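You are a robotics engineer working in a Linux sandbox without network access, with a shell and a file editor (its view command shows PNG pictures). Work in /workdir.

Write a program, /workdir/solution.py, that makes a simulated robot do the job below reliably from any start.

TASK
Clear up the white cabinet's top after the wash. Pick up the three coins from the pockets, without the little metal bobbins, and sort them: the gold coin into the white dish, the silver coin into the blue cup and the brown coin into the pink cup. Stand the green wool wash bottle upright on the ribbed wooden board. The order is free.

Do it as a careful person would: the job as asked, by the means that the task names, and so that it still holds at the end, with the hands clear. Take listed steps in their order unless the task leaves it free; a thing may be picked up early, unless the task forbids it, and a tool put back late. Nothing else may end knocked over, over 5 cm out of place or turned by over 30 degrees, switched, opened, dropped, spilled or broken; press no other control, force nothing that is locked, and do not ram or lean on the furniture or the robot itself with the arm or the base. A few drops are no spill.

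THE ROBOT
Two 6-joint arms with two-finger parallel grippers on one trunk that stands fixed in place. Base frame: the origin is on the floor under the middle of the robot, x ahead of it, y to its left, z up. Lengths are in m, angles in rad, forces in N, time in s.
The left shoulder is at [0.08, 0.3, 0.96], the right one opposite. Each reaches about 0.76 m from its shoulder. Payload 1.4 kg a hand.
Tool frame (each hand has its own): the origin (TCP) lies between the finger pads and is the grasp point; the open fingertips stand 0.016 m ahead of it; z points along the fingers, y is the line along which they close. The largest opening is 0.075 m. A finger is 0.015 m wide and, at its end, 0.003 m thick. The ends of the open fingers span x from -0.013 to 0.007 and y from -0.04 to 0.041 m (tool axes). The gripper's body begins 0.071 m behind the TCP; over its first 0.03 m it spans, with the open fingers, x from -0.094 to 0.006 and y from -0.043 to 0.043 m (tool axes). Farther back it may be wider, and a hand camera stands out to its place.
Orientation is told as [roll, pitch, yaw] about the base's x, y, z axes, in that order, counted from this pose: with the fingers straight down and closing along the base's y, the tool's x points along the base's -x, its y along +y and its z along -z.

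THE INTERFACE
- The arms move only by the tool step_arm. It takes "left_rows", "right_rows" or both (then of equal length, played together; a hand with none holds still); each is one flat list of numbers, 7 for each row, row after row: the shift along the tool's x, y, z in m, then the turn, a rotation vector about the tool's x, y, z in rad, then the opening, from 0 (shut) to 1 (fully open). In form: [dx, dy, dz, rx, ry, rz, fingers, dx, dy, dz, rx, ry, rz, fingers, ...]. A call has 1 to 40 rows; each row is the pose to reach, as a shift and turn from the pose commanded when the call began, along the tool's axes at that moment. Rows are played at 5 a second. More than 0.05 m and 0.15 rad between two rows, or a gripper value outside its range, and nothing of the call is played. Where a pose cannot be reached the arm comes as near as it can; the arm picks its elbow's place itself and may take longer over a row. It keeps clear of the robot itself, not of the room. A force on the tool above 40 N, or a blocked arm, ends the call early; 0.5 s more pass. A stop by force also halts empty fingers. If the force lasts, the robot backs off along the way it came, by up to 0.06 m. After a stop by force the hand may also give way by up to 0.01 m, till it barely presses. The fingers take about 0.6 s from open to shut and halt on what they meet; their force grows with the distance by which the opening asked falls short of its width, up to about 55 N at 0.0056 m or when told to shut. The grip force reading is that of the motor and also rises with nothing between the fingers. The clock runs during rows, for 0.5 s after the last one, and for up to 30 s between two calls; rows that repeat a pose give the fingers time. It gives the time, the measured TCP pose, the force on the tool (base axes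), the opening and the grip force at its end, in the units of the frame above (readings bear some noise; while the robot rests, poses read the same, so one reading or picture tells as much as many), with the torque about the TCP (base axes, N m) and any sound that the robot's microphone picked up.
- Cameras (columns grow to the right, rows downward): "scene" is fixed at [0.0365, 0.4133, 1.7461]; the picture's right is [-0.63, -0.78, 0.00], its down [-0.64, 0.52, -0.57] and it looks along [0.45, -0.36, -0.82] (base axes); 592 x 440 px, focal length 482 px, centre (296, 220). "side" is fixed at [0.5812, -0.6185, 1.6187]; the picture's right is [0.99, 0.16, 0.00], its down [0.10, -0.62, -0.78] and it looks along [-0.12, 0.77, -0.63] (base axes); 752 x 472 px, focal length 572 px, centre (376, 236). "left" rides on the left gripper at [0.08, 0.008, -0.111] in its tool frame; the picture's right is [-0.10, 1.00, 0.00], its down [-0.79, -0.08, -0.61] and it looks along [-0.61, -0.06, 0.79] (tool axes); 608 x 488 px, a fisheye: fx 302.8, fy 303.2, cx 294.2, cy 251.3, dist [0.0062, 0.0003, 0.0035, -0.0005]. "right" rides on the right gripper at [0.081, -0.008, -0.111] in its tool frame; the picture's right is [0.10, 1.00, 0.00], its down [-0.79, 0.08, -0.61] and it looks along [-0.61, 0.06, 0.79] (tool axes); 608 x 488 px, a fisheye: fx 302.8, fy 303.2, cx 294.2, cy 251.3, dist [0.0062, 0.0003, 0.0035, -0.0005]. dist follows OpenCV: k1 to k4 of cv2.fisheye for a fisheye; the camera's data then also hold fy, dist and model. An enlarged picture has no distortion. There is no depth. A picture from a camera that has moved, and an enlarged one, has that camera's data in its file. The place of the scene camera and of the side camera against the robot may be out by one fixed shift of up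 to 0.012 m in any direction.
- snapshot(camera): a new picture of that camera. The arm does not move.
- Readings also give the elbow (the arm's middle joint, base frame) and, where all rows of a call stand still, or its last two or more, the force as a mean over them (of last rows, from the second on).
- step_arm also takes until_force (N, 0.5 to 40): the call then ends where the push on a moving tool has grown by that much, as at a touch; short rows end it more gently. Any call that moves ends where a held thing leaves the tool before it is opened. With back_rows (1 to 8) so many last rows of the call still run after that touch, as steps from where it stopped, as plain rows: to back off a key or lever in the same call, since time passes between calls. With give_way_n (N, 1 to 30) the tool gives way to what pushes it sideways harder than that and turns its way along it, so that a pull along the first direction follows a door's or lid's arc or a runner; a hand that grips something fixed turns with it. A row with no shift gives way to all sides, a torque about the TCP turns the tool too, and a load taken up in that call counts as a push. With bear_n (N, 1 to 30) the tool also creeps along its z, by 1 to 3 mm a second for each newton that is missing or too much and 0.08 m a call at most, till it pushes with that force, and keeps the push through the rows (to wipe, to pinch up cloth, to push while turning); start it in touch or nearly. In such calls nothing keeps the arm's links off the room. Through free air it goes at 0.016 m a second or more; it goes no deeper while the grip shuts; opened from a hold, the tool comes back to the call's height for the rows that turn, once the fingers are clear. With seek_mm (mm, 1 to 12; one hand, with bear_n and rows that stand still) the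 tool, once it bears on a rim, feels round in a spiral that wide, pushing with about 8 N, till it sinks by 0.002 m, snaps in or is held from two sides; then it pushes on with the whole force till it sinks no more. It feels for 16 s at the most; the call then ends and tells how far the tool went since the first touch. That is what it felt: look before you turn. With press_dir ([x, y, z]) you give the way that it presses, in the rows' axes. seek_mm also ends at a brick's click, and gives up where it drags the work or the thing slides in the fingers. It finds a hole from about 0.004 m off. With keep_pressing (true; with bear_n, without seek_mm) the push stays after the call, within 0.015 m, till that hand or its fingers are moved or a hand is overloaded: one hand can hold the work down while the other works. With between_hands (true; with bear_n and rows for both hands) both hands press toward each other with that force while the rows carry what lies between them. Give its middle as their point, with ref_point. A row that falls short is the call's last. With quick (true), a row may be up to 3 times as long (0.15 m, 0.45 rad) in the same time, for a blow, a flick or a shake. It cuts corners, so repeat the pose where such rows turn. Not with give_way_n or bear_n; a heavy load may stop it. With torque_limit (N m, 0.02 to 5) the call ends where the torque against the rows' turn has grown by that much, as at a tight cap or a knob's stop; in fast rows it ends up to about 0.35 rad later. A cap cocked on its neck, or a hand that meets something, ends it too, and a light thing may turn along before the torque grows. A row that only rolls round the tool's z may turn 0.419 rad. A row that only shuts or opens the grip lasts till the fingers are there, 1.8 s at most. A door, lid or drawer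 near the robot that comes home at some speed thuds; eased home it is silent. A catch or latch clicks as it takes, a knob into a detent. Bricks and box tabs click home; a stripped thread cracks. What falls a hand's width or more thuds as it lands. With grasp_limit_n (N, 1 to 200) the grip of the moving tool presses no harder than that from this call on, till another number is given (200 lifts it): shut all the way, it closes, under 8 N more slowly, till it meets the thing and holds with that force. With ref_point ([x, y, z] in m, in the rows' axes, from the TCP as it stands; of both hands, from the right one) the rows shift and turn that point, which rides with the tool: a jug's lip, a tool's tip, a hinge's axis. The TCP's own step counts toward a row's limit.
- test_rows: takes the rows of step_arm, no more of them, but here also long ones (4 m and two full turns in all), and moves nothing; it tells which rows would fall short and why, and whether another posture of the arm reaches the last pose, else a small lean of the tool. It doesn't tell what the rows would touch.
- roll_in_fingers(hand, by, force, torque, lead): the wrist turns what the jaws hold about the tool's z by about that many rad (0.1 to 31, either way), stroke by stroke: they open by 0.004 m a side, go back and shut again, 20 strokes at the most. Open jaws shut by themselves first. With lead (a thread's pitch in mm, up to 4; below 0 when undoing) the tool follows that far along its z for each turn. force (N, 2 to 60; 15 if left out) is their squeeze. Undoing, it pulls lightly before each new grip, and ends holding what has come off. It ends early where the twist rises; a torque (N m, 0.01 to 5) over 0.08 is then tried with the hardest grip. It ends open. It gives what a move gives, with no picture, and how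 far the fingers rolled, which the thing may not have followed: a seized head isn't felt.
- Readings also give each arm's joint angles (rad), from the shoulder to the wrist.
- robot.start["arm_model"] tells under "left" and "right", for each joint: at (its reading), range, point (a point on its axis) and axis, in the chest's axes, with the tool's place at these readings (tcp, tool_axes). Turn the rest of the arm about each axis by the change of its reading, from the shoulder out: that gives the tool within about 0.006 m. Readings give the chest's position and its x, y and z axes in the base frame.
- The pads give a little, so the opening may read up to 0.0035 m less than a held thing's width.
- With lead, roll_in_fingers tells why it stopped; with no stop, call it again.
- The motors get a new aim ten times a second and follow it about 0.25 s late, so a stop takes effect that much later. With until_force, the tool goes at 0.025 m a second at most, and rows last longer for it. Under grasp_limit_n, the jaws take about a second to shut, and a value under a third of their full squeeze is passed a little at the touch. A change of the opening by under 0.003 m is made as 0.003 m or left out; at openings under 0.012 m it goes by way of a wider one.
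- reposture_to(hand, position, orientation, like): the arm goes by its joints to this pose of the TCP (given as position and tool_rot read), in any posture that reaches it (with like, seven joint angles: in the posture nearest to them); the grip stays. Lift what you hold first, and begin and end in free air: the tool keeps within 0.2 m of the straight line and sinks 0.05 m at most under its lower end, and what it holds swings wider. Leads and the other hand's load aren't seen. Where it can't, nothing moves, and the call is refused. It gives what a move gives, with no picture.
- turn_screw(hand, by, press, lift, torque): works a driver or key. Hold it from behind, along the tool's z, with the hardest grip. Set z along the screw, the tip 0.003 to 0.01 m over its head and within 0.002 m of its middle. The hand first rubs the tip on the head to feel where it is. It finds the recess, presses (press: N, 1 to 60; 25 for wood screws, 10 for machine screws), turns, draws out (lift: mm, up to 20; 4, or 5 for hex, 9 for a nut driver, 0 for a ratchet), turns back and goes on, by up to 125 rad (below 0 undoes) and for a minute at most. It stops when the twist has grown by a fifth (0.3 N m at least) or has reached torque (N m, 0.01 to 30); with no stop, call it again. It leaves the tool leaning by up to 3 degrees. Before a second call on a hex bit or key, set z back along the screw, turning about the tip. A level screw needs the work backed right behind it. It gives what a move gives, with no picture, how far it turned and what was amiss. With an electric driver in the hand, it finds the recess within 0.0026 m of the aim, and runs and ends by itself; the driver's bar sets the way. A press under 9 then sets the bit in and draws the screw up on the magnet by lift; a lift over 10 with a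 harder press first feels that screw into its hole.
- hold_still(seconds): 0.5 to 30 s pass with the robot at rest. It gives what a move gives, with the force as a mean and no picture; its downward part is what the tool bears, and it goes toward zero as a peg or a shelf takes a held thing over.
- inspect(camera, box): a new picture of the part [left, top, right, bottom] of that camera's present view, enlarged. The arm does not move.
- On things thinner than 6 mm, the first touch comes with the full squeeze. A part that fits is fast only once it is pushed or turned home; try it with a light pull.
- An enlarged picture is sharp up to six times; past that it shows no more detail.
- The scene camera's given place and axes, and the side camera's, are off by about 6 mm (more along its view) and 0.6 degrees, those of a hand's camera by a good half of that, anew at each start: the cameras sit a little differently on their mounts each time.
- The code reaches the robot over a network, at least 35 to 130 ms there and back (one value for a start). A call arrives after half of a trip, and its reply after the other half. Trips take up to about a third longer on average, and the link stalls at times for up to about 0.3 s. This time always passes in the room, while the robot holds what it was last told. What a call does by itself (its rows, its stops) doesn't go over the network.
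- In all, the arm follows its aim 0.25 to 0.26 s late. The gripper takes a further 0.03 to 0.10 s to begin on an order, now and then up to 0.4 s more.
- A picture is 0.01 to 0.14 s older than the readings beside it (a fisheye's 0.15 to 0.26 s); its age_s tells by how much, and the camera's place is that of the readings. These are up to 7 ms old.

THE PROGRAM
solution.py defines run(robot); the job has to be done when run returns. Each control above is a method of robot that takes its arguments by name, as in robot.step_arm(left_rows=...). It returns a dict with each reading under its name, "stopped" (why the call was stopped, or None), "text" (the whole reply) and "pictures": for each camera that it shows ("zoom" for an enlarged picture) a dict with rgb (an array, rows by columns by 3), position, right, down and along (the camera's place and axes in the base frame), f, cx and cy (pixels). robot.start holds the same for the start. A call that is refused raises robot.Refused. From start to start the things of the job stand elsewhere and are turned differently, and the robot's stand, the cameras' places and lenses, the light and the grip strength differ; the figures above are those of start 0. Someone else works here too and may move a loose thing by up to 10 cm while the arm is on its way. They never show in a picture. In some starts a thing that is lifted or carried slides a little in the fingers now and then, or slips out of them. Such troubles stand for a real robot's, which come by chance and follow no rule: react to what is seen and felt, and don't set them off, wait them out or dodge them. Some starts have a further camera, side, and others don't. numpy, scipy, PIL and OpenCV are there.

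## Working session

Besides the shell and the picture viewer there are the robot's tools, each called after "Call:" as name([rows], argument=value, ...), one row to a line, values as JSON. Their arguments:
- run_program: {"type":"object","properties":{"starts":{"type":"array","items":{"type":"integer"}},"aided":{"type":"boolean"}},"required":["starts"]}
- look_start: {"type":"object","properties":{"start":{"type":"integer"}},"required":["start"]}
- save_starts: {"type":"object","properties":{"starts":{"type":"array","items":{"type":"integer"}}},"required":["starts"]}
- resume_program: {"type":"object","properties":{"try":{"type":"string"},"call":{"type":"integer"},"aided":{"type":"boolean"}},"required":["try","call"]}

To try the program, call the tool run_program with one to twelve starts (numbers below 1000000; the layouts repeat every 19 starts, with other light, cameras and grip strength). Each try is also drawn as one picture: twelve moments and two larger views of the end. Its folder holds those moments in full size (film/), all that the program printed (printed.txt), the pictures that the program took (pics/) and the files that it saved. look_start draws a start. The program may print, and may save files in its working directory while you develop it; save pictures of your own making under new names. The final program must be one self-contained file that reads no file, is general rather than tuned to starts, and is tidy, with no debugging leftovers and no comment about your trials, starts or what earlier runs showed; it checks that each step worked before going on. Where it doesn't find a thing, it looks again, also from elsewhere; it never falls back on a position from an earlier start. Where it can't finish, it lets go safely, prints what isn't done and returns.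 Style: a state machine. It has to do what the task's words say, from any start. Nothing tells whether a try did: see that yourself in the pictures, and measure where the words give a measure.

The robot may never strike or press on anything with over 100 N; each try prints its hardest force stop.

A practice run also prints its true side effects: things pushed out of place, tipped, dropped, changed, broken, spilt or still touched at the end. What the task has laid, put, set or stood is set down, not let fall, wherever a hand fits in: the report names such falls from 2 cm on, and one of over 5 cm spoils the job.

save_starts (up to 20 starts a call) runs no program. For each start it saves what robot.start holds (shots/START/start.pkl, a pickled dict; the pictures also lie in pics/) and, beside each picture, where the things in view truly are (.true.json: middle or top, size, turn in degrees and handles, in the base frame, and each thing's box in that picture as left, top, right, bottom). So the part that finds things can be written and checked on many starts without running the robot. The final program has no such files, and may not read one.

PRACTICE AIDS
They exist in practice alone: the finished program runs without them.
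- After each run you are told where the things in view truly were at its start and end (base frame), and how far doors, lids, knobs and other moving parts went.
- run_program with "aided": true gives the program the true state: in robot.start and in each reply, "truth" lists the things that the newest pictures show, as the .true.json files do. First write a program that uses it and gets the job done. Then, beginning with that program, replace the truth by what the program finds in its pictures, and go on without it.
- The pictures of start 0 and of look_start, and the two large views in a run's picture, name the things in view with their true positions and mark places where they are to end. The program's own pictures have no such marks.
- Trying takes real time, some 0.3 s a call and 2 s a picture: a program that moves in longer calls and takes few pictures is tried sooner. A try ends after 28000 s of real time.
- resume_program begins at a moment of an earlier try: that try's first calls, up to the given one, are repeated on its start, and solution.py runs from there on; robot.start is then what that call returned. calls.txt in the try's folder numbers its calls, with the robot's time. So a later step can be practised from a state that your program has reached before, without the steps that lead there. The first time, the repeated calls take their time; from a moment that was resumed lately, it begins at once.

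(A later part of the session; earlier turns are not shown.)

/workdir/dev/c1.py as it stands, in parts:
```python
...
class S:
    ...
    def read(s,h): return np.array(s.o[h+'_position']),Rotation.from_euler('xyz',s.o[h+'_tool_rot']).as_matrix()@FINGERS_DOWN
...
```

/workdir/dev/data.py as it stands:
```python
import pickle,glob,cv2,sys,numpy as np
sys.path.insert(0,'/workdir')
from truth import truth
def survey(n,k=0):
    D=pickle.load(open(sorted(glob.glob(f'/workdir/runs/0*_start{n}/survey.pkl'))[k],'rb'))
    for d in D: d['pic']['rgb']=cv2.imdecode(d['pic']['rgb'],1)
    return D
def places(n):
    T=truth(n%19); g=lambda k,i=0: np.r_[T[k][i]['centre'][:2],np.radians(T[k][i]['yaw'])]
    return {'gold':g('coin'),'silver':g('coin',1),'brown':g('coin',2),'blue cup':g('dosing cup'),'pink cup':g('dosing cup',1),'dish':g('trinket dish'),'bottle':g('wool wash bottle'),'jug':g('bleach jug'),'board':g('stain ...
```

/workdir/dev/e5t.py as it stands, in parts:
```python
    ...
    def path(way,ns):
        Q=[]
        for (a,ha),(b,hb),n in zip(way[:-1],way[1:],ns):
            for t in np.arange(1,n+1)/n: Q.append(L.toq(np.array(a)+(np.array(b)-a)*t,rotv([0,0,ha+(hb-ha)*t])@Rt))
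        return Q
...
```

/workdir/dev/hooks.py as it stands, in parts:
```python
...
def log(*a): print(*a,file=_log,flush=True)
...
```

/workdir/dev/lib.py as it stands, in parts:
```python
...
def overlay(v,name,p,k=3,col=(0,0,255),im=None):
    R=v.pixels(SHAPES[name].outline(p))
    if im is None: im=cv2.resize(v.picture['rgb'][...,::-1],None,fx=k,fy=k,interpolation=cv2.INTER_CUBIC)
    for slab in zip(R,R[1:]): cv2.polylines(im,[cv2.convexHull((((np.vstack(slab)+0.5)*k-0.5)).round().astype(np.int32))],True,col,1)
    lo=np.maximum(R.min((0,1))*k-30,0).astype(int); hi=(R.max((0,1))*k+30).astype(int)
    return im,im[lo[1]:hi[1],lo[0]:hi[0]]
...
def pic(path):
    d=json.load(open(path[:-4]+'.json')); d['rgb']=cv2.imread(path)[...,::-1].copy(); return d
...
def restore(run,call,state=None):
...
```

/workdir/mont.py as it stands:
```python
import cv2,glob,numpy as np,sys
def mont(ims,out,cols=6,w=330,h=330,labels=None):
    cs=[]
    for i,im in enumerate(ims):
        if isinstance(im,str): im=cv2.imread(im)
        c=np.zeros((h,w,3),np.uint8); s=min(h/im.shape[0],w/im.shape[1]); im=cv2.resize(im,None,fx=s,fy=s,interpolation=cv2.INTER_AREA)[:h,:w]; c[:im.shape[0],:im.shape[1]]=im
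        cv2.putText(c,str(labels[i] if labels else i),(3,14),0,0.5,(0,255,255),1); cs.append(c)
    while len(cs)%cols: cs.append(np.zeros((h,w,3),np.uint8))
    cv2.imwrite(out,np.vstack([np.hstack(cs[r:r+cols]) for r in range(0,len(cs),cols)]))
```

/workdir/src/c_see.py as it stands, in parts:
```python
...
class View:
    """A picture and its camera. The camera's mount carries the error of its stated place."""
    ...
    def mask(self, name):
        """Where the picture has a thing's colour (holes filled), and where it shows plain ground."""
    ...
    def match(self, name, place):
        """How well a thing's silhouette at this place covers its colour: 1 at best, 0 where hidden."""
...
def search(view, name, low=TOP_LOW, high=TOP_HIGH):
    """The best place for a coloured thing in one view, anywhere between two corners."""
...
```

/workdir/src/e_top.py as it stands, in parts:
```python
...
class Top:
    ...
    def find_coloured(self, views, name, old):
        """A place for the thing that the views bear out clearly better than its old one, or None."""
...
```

```bash
cd /workdir && cat > dev/sum.py <<'EOF'
import sys,glob,re,pickle,numpy as np
for d in sorted(sum((glob.glob(f'/workdir/runs/{r}*') for r in sys.argv[1:]),[])):
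    L=open(d+'/log.txt').read().split('\n'); out=[]; st=''
    for l in L:
        if l and l[0]!=' ': st=l
        if '!!' in l or 'STOP' in l: out.append('\n   ['+' '.join(st.split()[:3])+' '+l.strip()[:110]+']')
        if 'moved' in l and 'call 1 ' not in st and not st.startswith('CALIB'): out.append('\n   ['+' '.join(st.split()[:3])+l[2:130]+']')
        if l.startswith('   home'): out.append('h'+re.sub(r'\s+',' ',l[8:]).replace('[ ','['))
        if l.startswith('   fingers 0.031'):
            z=re.findall(r'\(\[([^\]]*)\], (\w+)\)',l); out.append(' '.join(st.split()[-2:])[0]+':'+st.split()[-1]+' '+('>'.join(a.split(',')[2] for a,b in z)).replace(' ','')+' |')
        if l.startswith('   hop'): out.append(l.strip())
        if st.startswith('GRIP_BOTTLE') and l.startswith('   plan'): out.append('B'+l[7:12]+' tilt '+l.split(']')[0].split()[-1])
        if st.startswith('GRIP_BOTTLE') and l.startswith('   fingers'): out.append('gap '+l.split()[5])
        if st.startswith('LOOK_ROUND') and l==st: out.append('LOOK')
    print(d[14:],' '.join(out),L[-2]); P=open(d+'/printed.txt').read() if glob.glob(d+'/printed.txt') else ''
    for l in P.split('\n'):
        if 'Not done' in l or 'Error' in l: print('   ',l)
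EOF
python3 dev/sum.py 026
```

```text
026_start58 h[1 -2 -1] -> [1 -2 -1] 0 r:gold 0.894>0.879 | h[-2 0 1] -> [-2 0 1] 0 r:brown 0.935>0.875 | h[-3 -1 -1] -> [-3 -1 -1] 0 r:silver 0.941>0.875 | B 2.9  tilt 1.865 h[-2 -3 0] -> [-2 -3 0] 0 gap 0.0478 hop 8 lift 52 END 139 197.0
026_start61 h[0 0 1] -> [0 0 1] 0 r:gold 0.9>0.879 | h[-1 3 -1] -> [-1 1 -1] 1 l:brown 0.941>0.875 | h[0 0 0] -> [0 0 0] 0 r:silver 0.954>0.875 | B 0.5  tilt 1.799 h[-3 0 0] -> [-1 0 -1] 1 gap 0.0474 hop 6 lift 46 END 135 195.2
026_start63 h[0 -1 -1] -> [0 -1 -1] 0 r:brown 0.937>0.875 | h[-5 1 -1] -> [0 0 -1] 1 r:gold 0.889>0.879 | h[-3 1 -1] -> [-3 1 -1] 0 r:silver 0.942>0.875 | B 4.6  tilt 1.92 h[-2 -1 0] -> [-2 -1 0] 0 gap 0.0474 hop 7 lift 50 END 134 194.0
```

View /workdir/runs/026_start63/film.png

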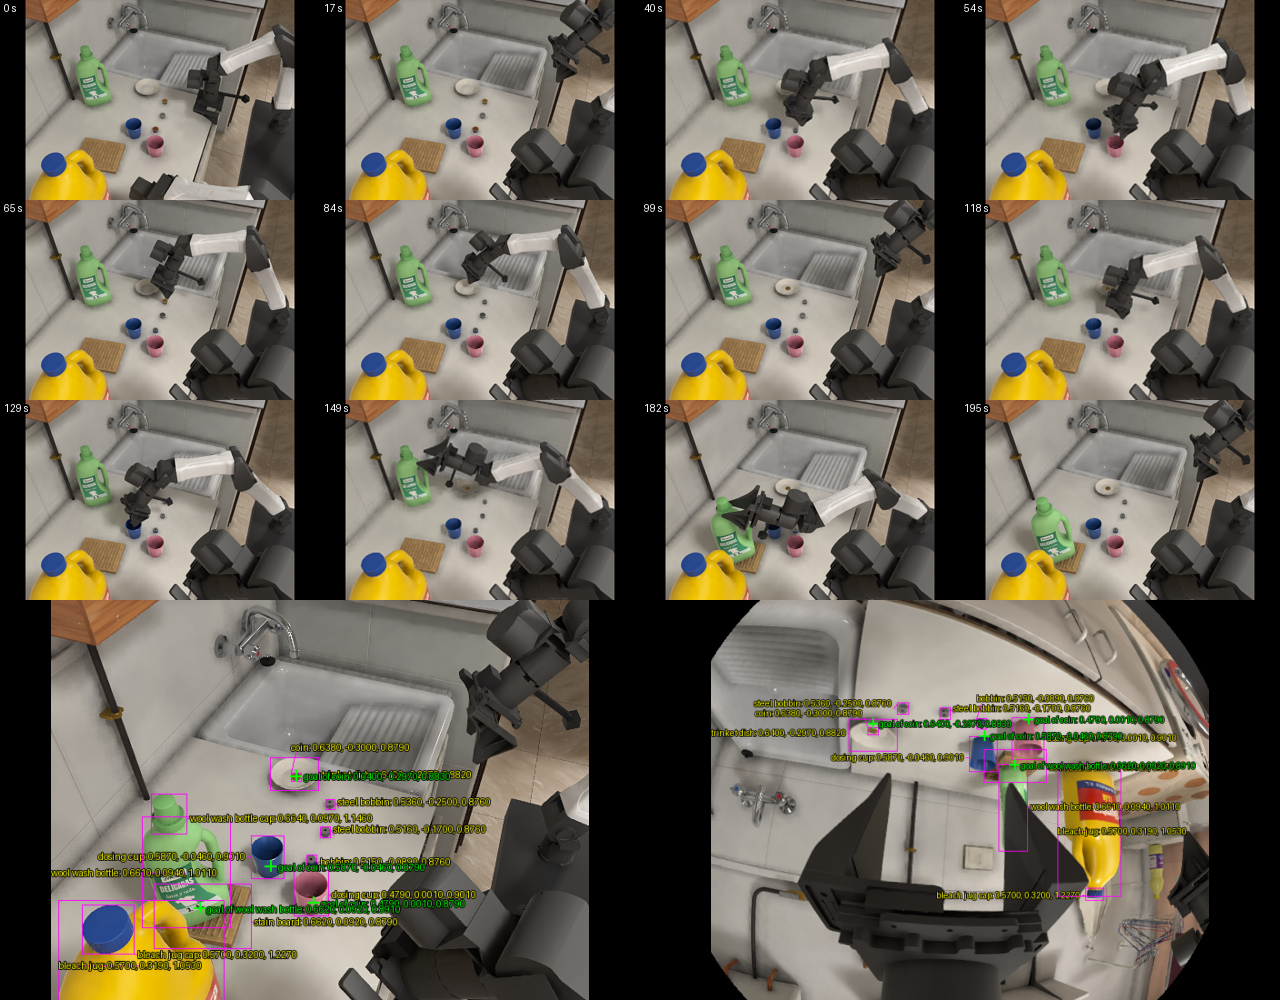

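Call:
run_program(starts=[59,60,62,64,65,66,67,70], aided=true)

```text
start 59: the program ran to its end; ended at 222 s after 135 calls; force stops 0; side effects: none; picture: runs/027_start59/film.png
truly, at the start (base frame, m): coin middle [0.523, -0.1, 0.883], turned -90.0 degrees; trinket dish middle [0.626, -0.121, 0.882], turned -101.0 degrees; coin middle [0.503, -0.02, 0.883], turned -90.0 degrees; dosing cup middle [0.703, -0.003, 0.901], turned -22.0 degrees; coin middle [0.503, 0.06, 0.883], turned -90.0 degrees; dosing cup middle [0.603, 0.11, 0.901], turned -90.0 degrees; wool wash bottle middle [0.76, 0.239, 0.993], turned 140.0 degrees; stain board middle [0.588, 0.243, 0.879], turned -103.0 degrees; steel bobbin middle [0.523, -0.1, 0.876], turned -90.0 degrees; bobbin middle [0.503, 0.06, 0.876], turned -90.0 degrees; steel bobbin middle [0.503, -0.02, 0.876], turned -90.0 degrees; bleach jug middle [0.72, 0.469, 1.053], turned -90.0 degrees; butane regulator middle [0.687, 0.395, 0.609], turned to 0.0 degrees (shut 90.0, open 0.0); washer cancel button middle [0.43, 0.714, 0.75], slid to -0.0 (shut 0.0, open 0.004); wool wash bottle cap middle [0.757, 0.242, 1.128], turned 140.0 degrees; vinegar bottle middle [0.641, 0.149, 0.575], turned -88.0 degrees
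truly, at the end (base frame, m): coin middle [0.624, -0.123, 0.879], turned -77.0 degrees; trinket dish middle [0.626, -0.121, 0.882], turned -101.0 degrees; coin middle [0.711, 0.0, 0.875], turned -3.0 degrees; dosing cup middle [0.703, -0.003, 0.901], turned -22.0 degrees; dosing cup middle [0.603, 0.11, 0.901], turned -90.0 degrees; wool wash bottle middle [0.594, 0.233, 1.011], turned 139.0 degrees; stain board middle [0.588, 0.243, 0.879], turned -103.0 degrees; wool wash bottle cap middle [0.59, 0.236, 1.146], turned 139.0 degrees; bobbin middle [0.503, 0.06, 0.876], turned -90.0 degrees; steel bobbin middle [0.523, -0.101, 0.876], turned -89.0 degrees; steel bobbin middle [0.503, -0.02, 0.876], turned -90.0 degrees
truly, parts that move: butane regulator turns from 90 (shut) to 0 (open) degrees: 0 at the start, 0 to 0 on the way, 0 at the end; washer cancel button slides from 0 (shut) to 4 (open) mm: -0 at the start, -0 to -0 on the way, -0 at the end; washer wall switch turns from -7 (shut) to 7 (open) degrees: 7 at the start, 7 to 7 on the way, 7 at the end

start 60: the program ran to its end; ended at 219 s after 146 calls; force stops 0; side effects: none; picture: runs/027_start60/film.png
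truly, at the start (base frame, m): coin middle [0.46, 0.019, 0.883], turned -90.0 degrees; trinket dish middle [0.574, -0.118, 0.882], turned 112.0 degrees; coin middle [0.44, 0.099, 0.883], turned -90.0 degrees; dosing cup middle [0.544, 0.154, 0.901], turned -114.0 degrees; coin middle [0.44, 0.179, 0.883], turned -90.0 degrees; dosing cup middle [0.587, 0.273, 0.901], turned -57.0 degrees; wool wash bottle middle [0.771, 0.161, 0.993], turned -111.0 degrees; stain board middle [0.436, 0.467, 0.879], turned -35.0 degrees; bobbin middle [0.44, 0.179, 0.876], turned -90.0 degrees; steel bobbin middle [0.44, 0.099, 0.876], turned -90.0 degrees; steel bobbin middle [0.46, 0.019, 0.876], turned -90.0 degrees; bleach jug middle [0.62, 0.469, 1.053], turned -90.0 degrees; butane regulator middle [0.587, 0.395, 0.609], turned to 0.0 degrees (shut 90.0, open 0.0); vinegar bottle middle [0.541, 0.149, 0.575], turned -88.0 degrees; washer cancel button middle [0.33, 0.714, 0.75], slid to -0.0 (shut 0.0, open 0.004)
truly, at the end (base frame, m): coin middle [0.575, -0.115, 0.879], turned -139.0 degrees; trinket dish middle [0.574, -0.118, 0.882], turned 112.0 degrees; coin middle [0.549, 0.152, 0.875], turned -81.0 degrees; dosing cup middle [0.544, 0.154, 0.901], turned -114.0 degrees; dosing cup middle [0.587, 0.273, 0.901], turned -57.0 degrees; wool wash bottle middle [0.743, 0.178, 0.993], turned -112.0 degrees; stain board middle [0.436, 0.467, 0.879], turned -35.0 degrees; bobbin middle [0.44, 0.179, 0.876], turned -90.0 degrees; steel bobbin middle [0.44, 0.099, 0.876], turned -90.0 degrees; steel bobbin middle [0.459, 0.019, 0.876], turned -90.0 degrees; bleach jug cap middle [0.62, 0.47, 1.227], turned -90.0 degrees; bleach jug middle [0.62, 0.469, 1.053], turned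 -90.0 degrees
truly, parts that move: butane regulator turns from 90 (shut) to 0 (open) degrees: 0 at the start, 0 to 0 on the way, 0 at the end; washer cancel button slides from 0 (shut) to 4 (open) mm: -0 at the start, -0 to -0 on the way, -0 at the end; washer wall switch turns from -7 (shut) to 7 (open) degrees: 7 at the start, 7 to 7 on the way, 7 at the end
CARRY_BOTTLE: the left arm stopped: stopped in row 6 (left hand): the held thing left the tool; the commanded pose is now the measured one
REACH_BOTTLE: the bottle is out of reach
REACH_BOTTLE: the bottle is out of reach
REACH_BOTTLE: the bottle is out of reach
REACH_BOTTLE: the bottle is out of reach
Not done: the wool wash bottle does not stand on the board.

start 62: the program ran to its end; ended at 211 s after 134 calls; force stops 0; side effects: none; picture: runs/027_start62/film.png
truly, at the start (base frame, m): coin middle [0.51, -0.049, 0.883], turned -90.0 degrees; trinket dish middle [0.635, -0.124, 0.882], turned -86.0 degrees; coin middle [0.49, 0.031, 0.883], turned -90.0 degrees; dosing cup middle [0.722, 0.049, 0.901], turned -163.0 degrees; coin middle [0.49, 0.111, 0.883], turned -90.0 degrees; dosing cup middle [0.585, 0.076, 0.901], turned -127.0 degrees; wool wash bottle middle [0.741, 0.185, 0.993], turned 116.0 degrees; stain board middle [0.53, 0.402, 0.879], turned -179.0 degrees; bobbin middle [0.49, 0.111, 0.876], turned -90.0 degrees; steel bobbin middle [0.51, -0.049, 0.876], turned -90.0 degrees; steel bobbin middle [0.49, 0.031, 0.876], turned -90.0 degrees; bleach jug middle [0.67, 0.419, 1.053], turned -90.0 degrees; washer cancel button middle [0.38, 0.664, 0.75], slid to -0.0 (shut 0.0, open 0.004); vinegar bottle middle [0.506, 0.099, 0.575], turned -88.0 degrees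; limescale remover bottle middle [0.498, -0.096, 0.555], turned -94.0 degrees; wool wash bottle cap middle [0.739, 0.19, 1.128], turned 116.0 degrees
truly, at the end (base frame, m): coin middle [0.635, -0.119, 0.879], turned -99.0 degrees; trinket dish middle [0.635, -0.124, 0.882], turned -86.0 degrees; coin middle [0.728, 0.055, 0.875], turned 167.0 degrees; dosing cup middle [0.722, 0.047, 0.901], turned -162.0 degrees; coin middle [0.587, 0.081, 0.875], turned -172.0 degrees; dosing cup middle [0.585, 0.076, 0.901], turned -127.0 degrees; wool wash bottle middle [0.526, 0.401, 1.011], turned 120.0 degrees; stain board middle [0.53, 0.402, 0.879], turned -179.0 degrees; wool wash bottle cap middle [0.523, 0.405, 1.146], turned 120.0 degrees; bobbin middle [0.49, 0.111, 0.876], turned -90.0 degrees; steel bobbin middle [0.489, 0.03, 0.876], turned -90.0 degrees; steel bobbin middle [0.51, -0.049, 0.876], turned -90.0 degrees
truly, parts that move: washer cancel button slides from 0 (shut) to 4 (open) mm: -0 at the start, -0 to -0 on the way, -0 at the end; washer wall switch turns from -7 (shut) to 7 (open) degrees: 7 at the start, 7 to 7 on the way, 7 at the end

start 64: the program ran to its end; ended at 210 s after 134 calls; force stops 0; side effects: none; picture: runs/027_start64/film.png
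truly, at the start (base frame, m): coin middle [0.46, -0.166, 0.883], turned -90.0 degrees; trinket dish middle [0.616, -0.253, 0.882], turned -7.0 degrees; coin middle [0.44, -0.086, 0.883], turned -90.0 degrees; dosing cup middle [0.595, -0.099, 0.901], turned 173.0 degrees; coin middle [0.44, -0.006, 0.883], turned -90.0 degrees; dosing cup middle [0.51, 0.031, 0.901], turned 175.0 degrees; wool wash bottle middle [0.77, 0.004, 0.993], turned -72.0 degrees; stain board middle [0.441, 0.183, 0.879], turned 112.0 degrees; steel bobbin middle [0.46, -0.166, 0.876], turned -90.0 degrees; steel bobbin middle [0.44, -0.086, 0.876], turned -90.0 degrees; bobbin middle [0.44, -0.006, 0.876], turned -90.0 degrees; washer cancel button middle [0.33, 0.614, 0.75], slid to -0.0 (shut 0.0, open 0.004); bleach jug middle [0.62, 0.369, 1.053], turned -90.0 degrees; washer start button middle [0.33, 0.662, 0.75], slid to -0.0 (shut 0.0, open 0.004); butane regulator middle [0.587, 0.295, 0.609], turned to 0.0 degrees (shut 90.0, open 0.0); limescale remover bottle middle [0.533, -0.147, 0.555], turned -91.0 degrees
truly, at the end (base frame, m): coin middle [0.61, -0.249, 0.879], turned -108.0 degrees; trinket dish middle [0.616, -0.253, 0.882], turned -7.0 degrees; coin middle [0.593, -0.097, 0.875], turned -92.0 degrees; dosing cup middle [0.595, -0.099, 0.901], turned 173.0 degrees; dosing cup middle [0.51, 0.03, 0.901], turned 175.0 degrees; wool wash bottle middle [0.442, 0.183, 1.011], turned -87.0 degrees; stain board middle [0.441, 0.183, 0.879], turned 112.0 degrees; wool wash bottle cap middle [0.442, 0.178, 1.146], turned -87.0 degrees; steel bobbin middle [0.46, -0.166, 0.876], turned -90.0 degrees; steel bobbin middle [0.44, -0.086, 0.876], turned -90.0 degrees; bleach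 jug cap middle [0.62, 0.37, 1.227], turned -90.0 degrees; bobbin middle [0.441, -0.008, 0.876], turned -87.0 degrees; bleach jug middle [0.62, 0.369, 1.053], turned -90.0 degrees
truly, parts that move: washer cancel button slides from 0 (shut) to 4 (open) mm: -0 at the start, -0 to -0 on the way, -0 at the end; washer start button slides from 0 (shut) to 4 (open) mm: -0 at the start, -0 to -0 on the way, -0 at the end; butane regulator turns from 90 (shut) to 0 (open) degrees: 0 at the start, 0 to 0 on the way, 0 at the end; hot tap turns from 0 (shut) to 120 (open) degrees: 0 at the start, 0 to 0 on the way, 0 at the end; washer wall switch turns from -7 (shut) to 7 (open) degrees: 7 at the start, 7 to 7 on the way, 7 at the end

start 65: the program ran to its end; ended at 213 s after 134 calls; force stops 0; side effects: none; picture: runs/027_start65/film.png
truly, at the start (base frame, m): coin middle [0.46, -0.079, 0.883], turned -90.0 degrees; trinket dish middle [0.65, -0.216, 0.882], turned -21.0 degrees; coin middle [0.44, 0.001, 0.883], turned -90.0 degrees; dosing cup middle [0.604, -0.045, 0.901], turned -56.0 degrees; coin middle [0.44, 0.081, 0.883], turned -90.0 degrees; dosing cup middle [0.602, 0.207, 0.901], turned 129.0 degrees; wool wash bottle middle [0.716, 0.106, 0.993], turned -115.0 degrees; stain board middle [0.437, 0.289, 0.879], turned -5.0 degrees; bobbin middle [0.44, 0.081, 0.876], turned -90.0 degrees; steel bobbin middle [0.46, -0.079, 0.876], turned -90.0 degrees; steel bobbin middle [0.44, 0.001, 0.876], turned -90.0 degrees; washer cancel button middle [0.33, 0.614, 0.75], slid to -0.0 (shut 0.0, open 0.004); bleach jug middle [0.62, 0.369, 1.053], turned -90.0 degrees; washer start button middle [0.33, 0.662, 0.75], slid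 to -0.0 (shut 0.0, open 0.004); butane regulator middle [0.587, 0.295, 0.609], turned to 0.0 degrees (shut 90.0, open 0.0); limescale remover bottle middle [0.533, -0.147, 0.555], turned -91.0 degrees
truly, at the end (base frame, m): coin middle [0.645, -0.218, 0.879], turned -111.0 degrees; trinket dish middle [0.65, -0.216, 0.882], turned -21.0 degrees; coin middle [0.604, -0.046, 0.875], turned -107.0 degrees; dosing cup middle [0.604, -0.045, 0.901], turned -56.0 degrees; dosing cup middle [0.602, 0.207, 0.901], turned 129.0 degrees; wool wash bottle middle [0.441, 0.289, 1.011], turned -127.0 degrees; stain board middle [0.437, 0.289, 0.879], turned -5.0 degrees; wool wash bottle cap middle [0.438, 0.285, 1.146], turned -127.0 degrees; bobbin middle [0.44, 0.081, 0.876], turned -90.0 degrees; steel bobbin middle [0.46, -0.079, 0.876], turned -90.0 degrees; bleach jug cap middle [0.62, 0.37, 1.227], turned -90.0 degrees; bleach jug middle [0.62, 0.369, 1.053], turned -90.0 degrees; steel bobbin middle [0.44, 0.001, 0.876], turned -90.0 degrees
truly, parts that move: washer cancel button slides from 0 (shut) to 4 (open) mm: -0 at the start, -0 to -0 on the way, -0 at the end; washer start button slides from 0 (shut) to 4 (open) mm: -0 at the start, -0 to -0 on the way, -0 at the end; butane regulator turns from 90 (shut) to 0 (open) degrees: 0 at the start, 0 to 0 on the way, 0 at the end; hot tap turns from 0 (shut) to 120 (open) degrees: 0 at the start, 0 to 0 on the way, 0 at the end; washer wall switch turns from -7 (shut) to 7 (open) degrees: 7 at the start, 7 to 7 on the way, 7 at the end

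start 66: the program ran to its end; ended at 214 s after 134 calls; force stops 0; side effects: none; picture: runs/027_start66/film.png
truly, at the start (base frame, m): coin middle [0.515, -0.15, 0.883], turned -90.0 degrees; trinket dish middle [0.679, -0.177, 0.882], turned 85.0 degrees; coin middle [0.495, -0.07, 0.883], turned -90.0 degrees; dosing cup middle [0.585, -0.04, 0.901], turned 69.0 degrees; coin middle [0.495, 0.01, 0.883], turned -90.0 degrees; dosing cup middle [0.646, 0.146, 0.901], turned -33.0 degrees; wool wash bottle middle [0.797, 0.167, 0.993], turned 122.0 degrees; stain board middle [0.411, 0.169, 0.879], turned 32.0 degrees; steel bobbin middle [0.515, -0.15, 0.876], turned -90.0 degrees; steel bobbin middle [0.495, -0.07, 0.876], turned -90.0 degrees; bleach jug middle [0.57, 0.419, 1.053], turned -90.0 degrees; bobbin middle [0.495, 0.01, 0.876], turned -90.0 degrees; washer cancel button middle [0.28, 0.664, 0.75], slid to -0.0 (shut 0.0, open 0.004); vinegar bottle middle [0.406, 0.099, 0.575], turned -88.0 degrees; limescale remover bottle middle [0.398, -0.096, 0.555], turned -94.0 degrees; washer start button middle [0.28, 0.712, 0.75], slid to -0.0 (shut 0.0, open 0.004)
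truly, at the end (base frame, m): coin middle [0.674, -0.174, 0.879], turned -90.0 degrees; trinket dish middle [0.679, -0.177, 0.882], turned 85.0 degrees; coin middle [0.586, -0.039, 0.875], turned -86.0 degrees; dosing cup middle [0.585, -0.04, 0.901], turned 69.0 degrees; dosing cup middle [0.642, 0.146, 0.901], turned -33.0 degrees; wool wash bottle middle [0.409, 0.163, 1.011], turned 135.0 degrees; stain board middle [0.411, 0.169, 0.879], turned 32.0 degrees; wool wash bottle cap middle [0.405, 0.166, 1.146], turned 135.0 degrees; bleach jug cap middle [0.57, 0.42, 1.227], turned -90.0 degrees; bleach jug middle [0.57, 0.419, 1.053], turned -90.0 degrees; steel bobbin middle [0.515, -0.15, 0.876], turned -90.0 degrees; steel bobbin middle [0.495, -0.07, 0.876], turned -90.0 degrees; bobbin middle [0.495, 0.01, 0.876], turned -90.0 degrees
truly, parts that move: washer cancel button slides from 0 (shut) to 4 (open) mm: -0 at the start, -0 to -0 on the way, -0 at the end; washer start button slides from 0 (shut) to 4 (open) mm: -0 at the start, -0 to -0 on the way, -0 at the end; hot tap turns from 0 (shut) to 120 (open) degrees: 0 at the start, 0 to 0 on the way, 0 at the end; washer wall switch turns from -7 (shut) to 7 (open) degrees: 7 at the start, 7 to 7 on the way, 7 at the end

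start 67: the program ran to its end; ended at 226 s after 133 calls; force stops 0; side effects: none; picture: runs/027_start67/film.png
truly, at the start (base frame, m): coin middle [0.561, -0.15, 0.883], turned -90.0 degrees; trinket dish middle [0.776, -0.088, 0.882], turned 117.0 degrees; coin middle [0.541, -0.07, 0.883], turned -90.0 degrees; dosing cup middle [0.618, -0.042, 0.901], turned 9.0 degrees; coin middle [0.541, 0.01, 0.883], turned -90.0 degrees; dosing cup middle [0.641, 0.06, 0.901], turned -90.0 degrees; wool wash bottle middle [0.762, 0.178, 0.993], turned 6.0 degrees; stain board middle [0.481, 0.154, 0.879], turned 35.0 degrees; steel bobbin middle [0.561, -0.15, 0.876], turned -90.0 degrees; steel bobbin middle [0.541, -0.07, 0.876], turned -90.0 degrees; bobbin middle [0.541, 0.01, 0.876], turned -90.0 degrees; bleach jug middle [0.57, 0.419, 1.053], turned -90.0 degrees; vinegar bottle middle [0.406, 0.099, 0.575], turned -88.0 degrees; vinegar bottle middle [0.491, 0.099, 0.575], turned -88.0 degrees; floor cleaner bottle middle [0.402, -0.003, 0.58], turned -93.0 degrees; washer cancel button middle [0.28, 0.664, 0.75], slid to -0.0 (shut 0.0, open 0.004)
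truly, at the end (base frame, m): coin middle [0.78, -0.095, 0.879], turned 166.0 degrees; trinket dish middle [0.776, -0.088, 0.882], turned 116.0 degrees; coin middle [0.618, -0.046, 0.875], turned -72.0 degrees; dosing cup middle [0.618, -0.042, 0.901], turned 9.0 degrees; dosing cup middle [0.641, 0.06, 0.901], turned -90.0 degrees; wool wash bottle middle [0.464, 0.158, 1.011], turned 23.0 degrees; stain board middle [0.481, 0.154, 0.879], turned 35.0 degrees; wool wash bottle cap middle [0.468, 0.159, 1.146], turned 23.0 degrees; bleach jug cap middle [0.57, 0.42, 1.227], turned -90.0 degrees; bleach jug middle [0.57, 0.419, 1.053], turned -90.0 degrees; steel bobbin middle [0.561, -0.15, 0.876], turned -90.0 degrees; steel bobbin middle [0.541, -0.07, 0.876], turned -90.0 degrees; bobbin middle [0.541, 0.01, 0.876], turned -90.0 degrees
truly, parts that move: washer cancel button slides from 0 (shut) to 4 (open) mm: -0 at the start, -0 to -0 on the way, -0 at the end; washer wall switch turns from -7 (shut) to 7 (open) degrees: 7 at the start, 7 to 7 on the way, 7 at the end; hot tap turns from 0 (shut) to 120 (open) degrees: 0 at the start, 0 to 0 on the way, 0 at the end

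start 70: the program ran to its end; ended at 215 s after 133 calls; force stops 0; side effects: none; picture: runs/027_start70/film.png
truly, at the start (base frame, m): coin middle [0.545, -0.1, 0.883], turned -90.0 degrees; trinket dish middle [0.758, -0.084, 0.882], turned -2.0 degrees; coin middle [0.525, -0.02, 0.883], turned -90.0 degrees; dosing cup middle [0.648, -0.123, 0.901], turned 83.0 degrees; coin middle [0.525, 0.06, 0.883], turned -90.0 degrees; dosing cup middle [0.609, 0.106, 0.901], turned 171.0 degrees; wool wash bottle middle [0.797, 0.06, 0.993], turned -171.0 degrees; stain board middle [0.616, 0.25, 0.879], turned 161.0 degrees; steel bobbin middle [0.545, -0.1, 0.876], turned -90.0 degrees; bobbin middle [0.525, 0.06, 0.876], turned -90.0 degrees; steel bobbin middle [0.525, -0.02, 0.876], turned -90.0 degrees; bleach jug middle [0.67, 0.469, 1.053], turned -90.0 degrees; vinegar bottle middle [0.506, 0.149, 0.575], turned -88.0 degrees; vinegar bottle middle [0.591, 0.149, 0.575], turned -88.0 degrees; floor cleaner bottle middle [0.502, 0.047, 0.58], turned -93.0 degrees; washer cancel button middle [0.38, 0.714, 0.75], slid to -0.0 (shut 0.0, open 0.004)
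truly, at the end (base frame, m): coin middle [0.749, -0.068, 0.879], turned 177.0 degrees; trinket dish middle [0.758, -0.084, 0.882], turned -2.0 degrees; coin middle [0.647, -0.123, 0.875], turned -118.0 degrees; dosing cup middle [0.647, -0.124, 0.901], turned 83.0 degrees; dosing cup middle [0.609, 0.106, 0.901], turned 171.0 degrees; wool wash bottle middle [0.616, 0.247, 1.011], turned -161.0 degrees; stain board middle [0.616, 0.25, 0.879], turned 161.0 degrees; wool wash bottle cap middle [0.612, 0.245, 1.146], turned -161.0 degrees; steel bobbin middle [0.545, -0.1, 0.876], turned -90.0 degrees; bobbin middle [0.525, 0.06, 0.876], turned -90.0 degrees; steel bobbin middle [0.525, -0.02, 0.876], turned -90.0 degrees
truly, parts that move: washer cancel button slides from 0 (shut) to 4 (open) mm: -0 at the start, -0 to -0 on the way, -0 at the end; hot tap turns from 0 (shut) to 120 (open) degrees: 0 at the start, 0 to 0 on the way, 0 at the end; washer wall switch turns from -7 (shut) to 7 (open) degrees: 7 at the start, 7 to 7 on the way, 7 at the end
```

```bash
cd /workdir && python3 dev/sum.py 027
```

```text
027_start59 h[-1 -3 0] -> [-1 0 -1] 1 r:gold 0.891>0.879 | h[-2 1 0] -> [-2 1 0] 0 l:brown 0.943>0.875 | h[-5 -2 -1] -> [-1 0 -2] 1 r:silver 0.943>0.875 | B 0.0  tilt 1.65 h[-2 0 0] -> [-2 0 0] 0 gap 0.0473 hop 6 lift 47 END 135 221.2
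027_start60 h[-2 2 -1] -> [-2 2 -1] 0 l:gold 0.896>0.879 | h[0 1 0] -> [0 1 0] 0 l:brown 0.939>0.875 | h[-2 -1 -1] -> [-2 -1 -1] 0 l:silver 0.943>0.875 | B 0.0  tilt 1.728 h[-3 0 -1] -> [-3 0 -1] 0 gap 0.0473 hop 10 lift 106 
   [CARRY_BOTTLE call 121 STOP call 122 stopped in row 6 (left hand): the held thing left the tool; the commanded pose is now the measur] 
   [CARRY_BOTTLE call 121 !! Trouble('the left arm stopped: stopped in row 6 (left hand): the held thing left the tool; the commanded po] 
   [REACH_BOTTLE call 130 !! Trouble('the bottle is out of reach')] 
   [REACH_BOTTLE call 134 !! Trouble('the bottle is out of reach')] 
   [REACH_BOTTLE call 138 !! Trouble('the bottle is out of reach')] 
   [REACH_BOTTLE call 142 !! Trouble('the bottle is out of reach')] END 146 200.5
    Not done: the wool wash bottle does not stand on the board.
027_start62 h[-2 -1 -1] -> [-2 -1 -1] 0 r:gold 0.896>0.879 | h[-3 2 -2] -> [-1 2 -2] 1 l:brown 0.946>0.875 | h[-2 2 -2] -> [-2 2 -2] 0 l:silver 0.95>0.875 | B 0.0  tilt 1.651 h[-3 1 0] -> [-3 1 0] 0 gap 0.0476 hop 8 lift 54 END 134 210.7
027_start64 h[-1 -2 0] -> [0 1 -1] 1 r:brown 0.941>0.875 | h[0 0 1] -> [0 0 1] 0 r:gold 0.894>0.879 | h[-2 1 0] -> [-2 1 0] 0 r:silver 0.945>0.875 | B 5.2  tilt 1.92 h[-2 1 0] -> [-2 1 0] 0 gap 0.0471 hop 8 lift 49 END 134 210.1
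027_start65 h[-1 -1 0] -> [-1 -1 0] 0 r:gold 0.899>0.879 | h[-1 0 -1] -> [-1 0 -1] 0 l:brown 0.946>0.875 | h[0 -2 0] -> [0 -2 0] 0 r:silver 0.941>0.875 | B 0.0  tilt 1.651 h[-4 0 0] -> [-1 0 0] 1 gap 0.0472 hop 8 lift 47 END 134 212.9
027_start66 h[-1 -1 0] -> [-1 -1 0] 0 r:gold 0.894>0.879 | h[-1 0 -2] -> [-1 0 -2] 0 r:brown 0.954>0.875 | h[-1 -2 0] -> [-1 -2 0] 0 r:silver 0.941>0.875 | B 1.7  tilt 1.877 h[-4 -1 1] -> [-2 -1 -1] 1 gap 0.0473 hop 10 lift 56 END 134 214.0
027_start67 h[0 -1 -1] -> [0 -1 -1] 0 l:brown 0.942>0.875 | h[1 0 1] -> [1 0 1] 0 r:gold 0.91>0.879 | h[-1 -1 0] -> [-1 -1 0] 0 r:silver 0.939>0.875 | B 0.0  tilt 1.695 h[-2 0 -1] -> [-2 0 -1] 0 gap 0.0474 hop 7 lift 50 
   [SURVEY call 128 moved {'bottle': ([0.465, 0.163], '[1 5]')}] END 133 225.3
027_start70 h[0 -1 0] -> [0 -1 0] 0 r:gold 0.919>0.879 | h[-1 1 -1] -> [-1 1 -1] 0 l:brown 0.941>0.875 | h[0 1 -1] -> [0 1 -1] 0 r:silver 0.939>0.875 | B 4.1  tilt 1.908 h[-3 1 1] -> [-3 1 1] 0 gap 0.0474 hop 6 lift 50 END 133 214.0
```

```bash
cd /workdir && sed -n '/^REACH_BOTTLE/,$p' runs/027_start60/log.txt | cut -c1-230 | head -32; sed -n 118,130p runs/027_start60/calls.txt; ls runs/027_start60/film
```

```text
REACH_BOTTLE call 110 t 162 cpu 60 left silver
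   plan 0.0 left [ 0.77   0.151  1.113 -0.199  0.     1.73 ] q [-0.22  0.86  1.01 -0.5   0.03 -0.01]
GRIP_BOTTLE call 115 t 172 cpu 65 left silver
   pin bottle 0.40 [0.769 0.157 1.118] d [0 7 5] tool [ 4  5 63] err [-2 -4]
   plan 0.0 left [ 0.769  0.157  1.118 -0.193  0.     1.728] q [-0.21  0.85  1.01 -0.48  0.03 -0.01]
   home [-3  0 -1] -> [-3  0 -1] 0
   fingers 0.000: gap 0.0751 -> 0.0473 at [ 0.77   0.157  1.114 -0.191 -0.002  1.719] ([0.771, 0.161, 0.993], 0) -> ([0.771, 0.16, 0.993], 0)
CARRY_BOTTLE call 121 t 180 cpu 66 left silver
   plan 0.1 left [ 0.435  0.463  1.132 -0.034 -0.002  1.719] q [ 0.71 -0.3   2.41 -0.78 -0.72 -0.15]
   hop 10 lift 106
   STOP call 122 stopped in row 6 (left hand): the held thing left the tool; the commanded pose is now the measured one
   !! Trouble('the left arm stopped: stopped in row 6 (left hand): the held thing left the tool; the commanded pose is now the measured one')
RECOVER call 122 t 191 cpu 68 left silver
   fingers 0.020: gap 0.0000 -> 0.0200 at [ 0.697  0.188  1.301 -0.181  0.003  2.103] ([0.744, 0.178, 0.993], 0) -> ([0.743, 0.178, 0.993], 0)
SURVEY call 125 t 196 cpu 68 left silver
   specks 0.74(0.456,0.014) 0.70(0.436,0.094) 0.68(0.436,0.176) 0.30(0.644,0.256) 0.25(0.702,0.136) 0.25(0.554,0.588) stands False
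CHOOSE call 130 t 200 cpu 70 left silver
REACH_BOTTLE call 130 t 200 cpu 70 left silver
   plan 725.7 left [ 0.76   0.173  1.316 -0.001  0.     1.736] q [-0.24  0.89  0.24  0.23  0.25  0.03]
   !! Trouble('the bottle is out of reach')
RECOVER call 130 t 200 cpu 71 left silver
SURVEY call 130 t 200 cpu 71 left silver
   specks 0.74(0.456,0.012) 0.70(0.436,0.096) 0.68(0.436,0.176) 0.29(0.644,0.254) 0.26(0.702,0.136) stands False
CHOOSE call 134 t 200 cpu 74 left silver
REACH_BOTTLE call 134 t 200 cpu 74 left silver
   plan 725.7 left [ 0.76   0.173  1.316 -0.001  0.     1.736] q [-0.24  0.89  0.24  0.23  0.25  0.03]
   !! Trouble('the bottle is out of reach')
RECOVER call 134 t 200 cpu 76 left silver
SURVEY call 134 t 200 cpu 76 left silver
   specks 0.74(0.456,0.012) 0.70(0.436,0.096) 0.66(0.438,0.178) 0.29(0.644,0.256) stands False
CHOOSE call 138 t 200 cpu 78 left silver
REACH_BOTTLE call 138 t 200 cpu 78 left silver
118 177.9 s snapshot
119 178.0 s snapshot
120 178.1 s snapshot
121 180.0 s step_arm
122 191.1 s step_arm
123 191.9 s reposture_to
124 193.3 s step_arm
125 195.7 s step_arm
126 200.5 s step_arm
127 200.6 s snapshot
128 200.7 s snapshot
129 200.8 s snapshot
130 200.8 s snapshot
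00_0s.png
01_26s.png
02_46s.png
03_58s.png
04_71s.png
05_95s.png
06_116s.png
07_131s.png
08_162s.png
09_172s.png
10_204s.png
11_219s.png
```

View /workdir/runs/027_start60/film.png

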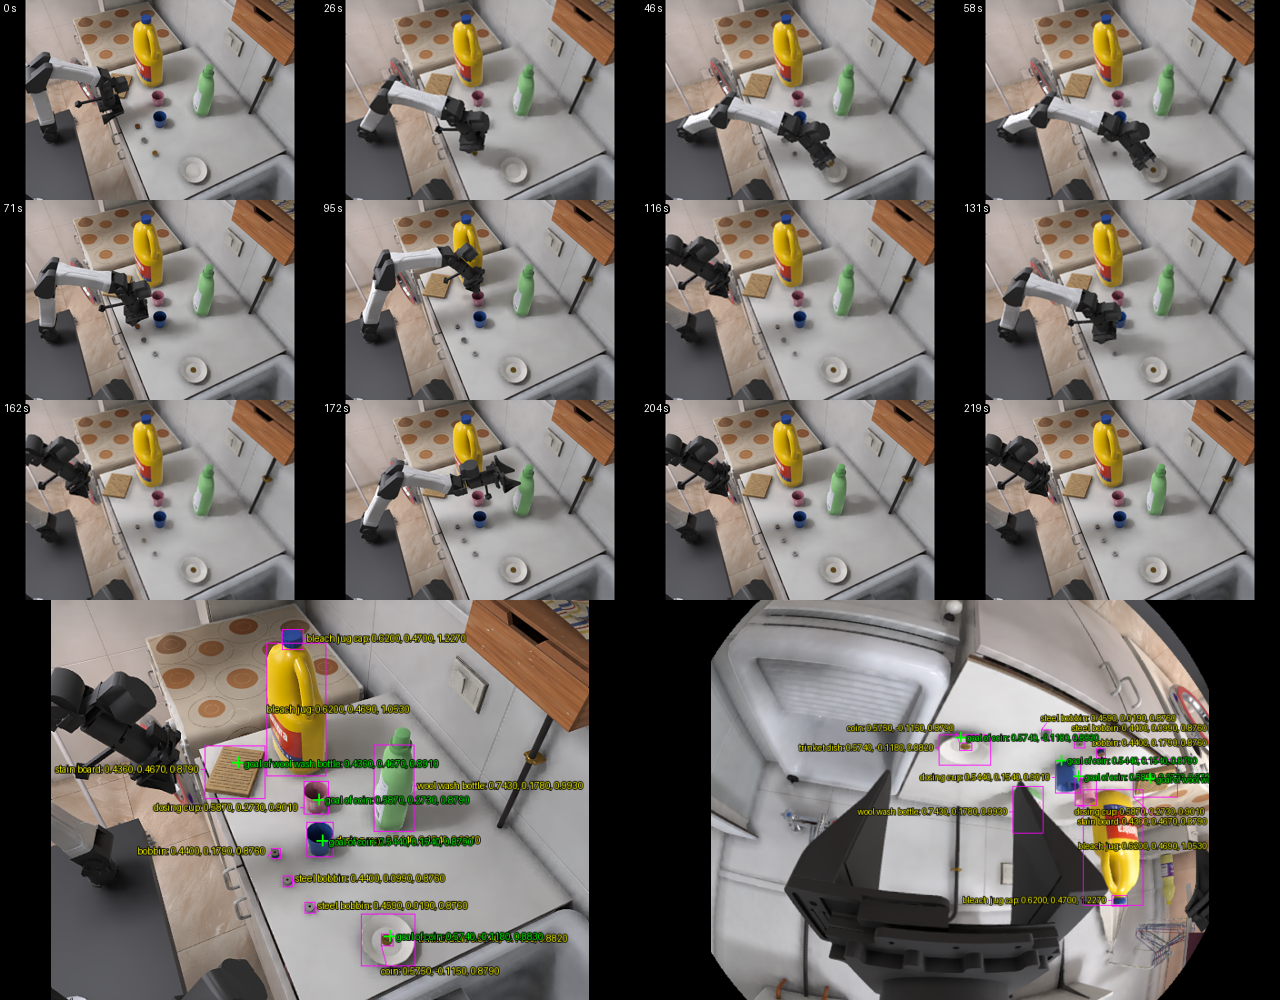

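```bash
cd /workdir && cat >> dev/lib.py <<'EOF'

def views_after(J,call):
    "the first complete set of snapshots at or after a call"
    calls=[l.split() for l in open(J.dir+'/calls.txt') if l[0].isdigit()]
    k=sum(c[-1] in('snapshot','inspect') for c in calls if int(c[0])<=call)
    fs=[f for f in sorted(glob.glob(J.dir+'/pics/*.png')) if not os.path.basename(f).startswith('000')][k:]
    V={}
    for f in fs:
        c=f.split('_')[-1][:-4]
        if c in V or c=='zoom': break
        V[c]=View(pic(f),J.mounts[c]); V[c].file=f
    return V
EOF
cat > /tmp/f.py <<'EOF'
exec(open('/workdir/dev/lib.py').read())
J=restore('027_start60',125,'survey'); V=views_after(J,125); print([v.file[-14:] for v in V.values()]); V=list(V.values())
old=J.top.places['bottle']; print(old,[v.match('bottle',old) for v in V]); print([search(v,'bottle') for v in V]); print(J.top.find_coloured(V,'bottle',old))
EOF
python3 /tmp/f.py
```

```text
['/148_scene.png', 's/149_side.png', 's/150_left.png', '/151_right.png']
[0.79 0.17 1.07 1.16] [np.float64(-0.6764747970729164), np.float64(-0.23321019464630013), np.float64(-0.002264265992601731), np.float64(-0.18506760641579845)]
[(array([0.74, 0.17, 0.87, 4.34]), np.float64(0.6654302198262741)), (array([0.74, 0.13, 0.87, 0.  ]), -0.2), (array([0.93, 0.18, 0.87, 3.04]), np.float64(0.21281743523577162)), (array([0.75, 0.18, 0.87, 3.83]), np.float64(0.02173729224677597))]
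None
```

```bash
cd /workdir && cat > /tmp/f.py <<'EOF'
exec(open('/workdir/dev/lib.py').read())
J=restore('027_start60',125,'survey'); V=list(views_after(J,125).values())
p=np.array([0.743,0.178,0.87,np.radians(-112)]); ims=[]
for v in V:
    im=v.picture['rgb'][...,::-1].copy(); m=v.mask('bottle')[0]
    cs,_=cv2.findContours(m.astype(np.uint8),cv2.RETR_LIST,cv2.CHAIN_APPROX_NONE); cv2.drawContours(im,cs,-1,(255,0,0),1)
    im,_=overlay(v,'bottle',p,1,im=im); ims.append(cv2.resize(im,(600,450))); print(v.match('bottle',p))
cv2.imwrite('/tmp/o.png',np.vstack([np.hstack(ims[:2]),np.hstack(ims[2:])]))
EOF
python3 /tmp/f.py
```

```text
0.6407610895349549
-0.6437136057878002
-0.007807773819959565
0.0033009277108518396
```

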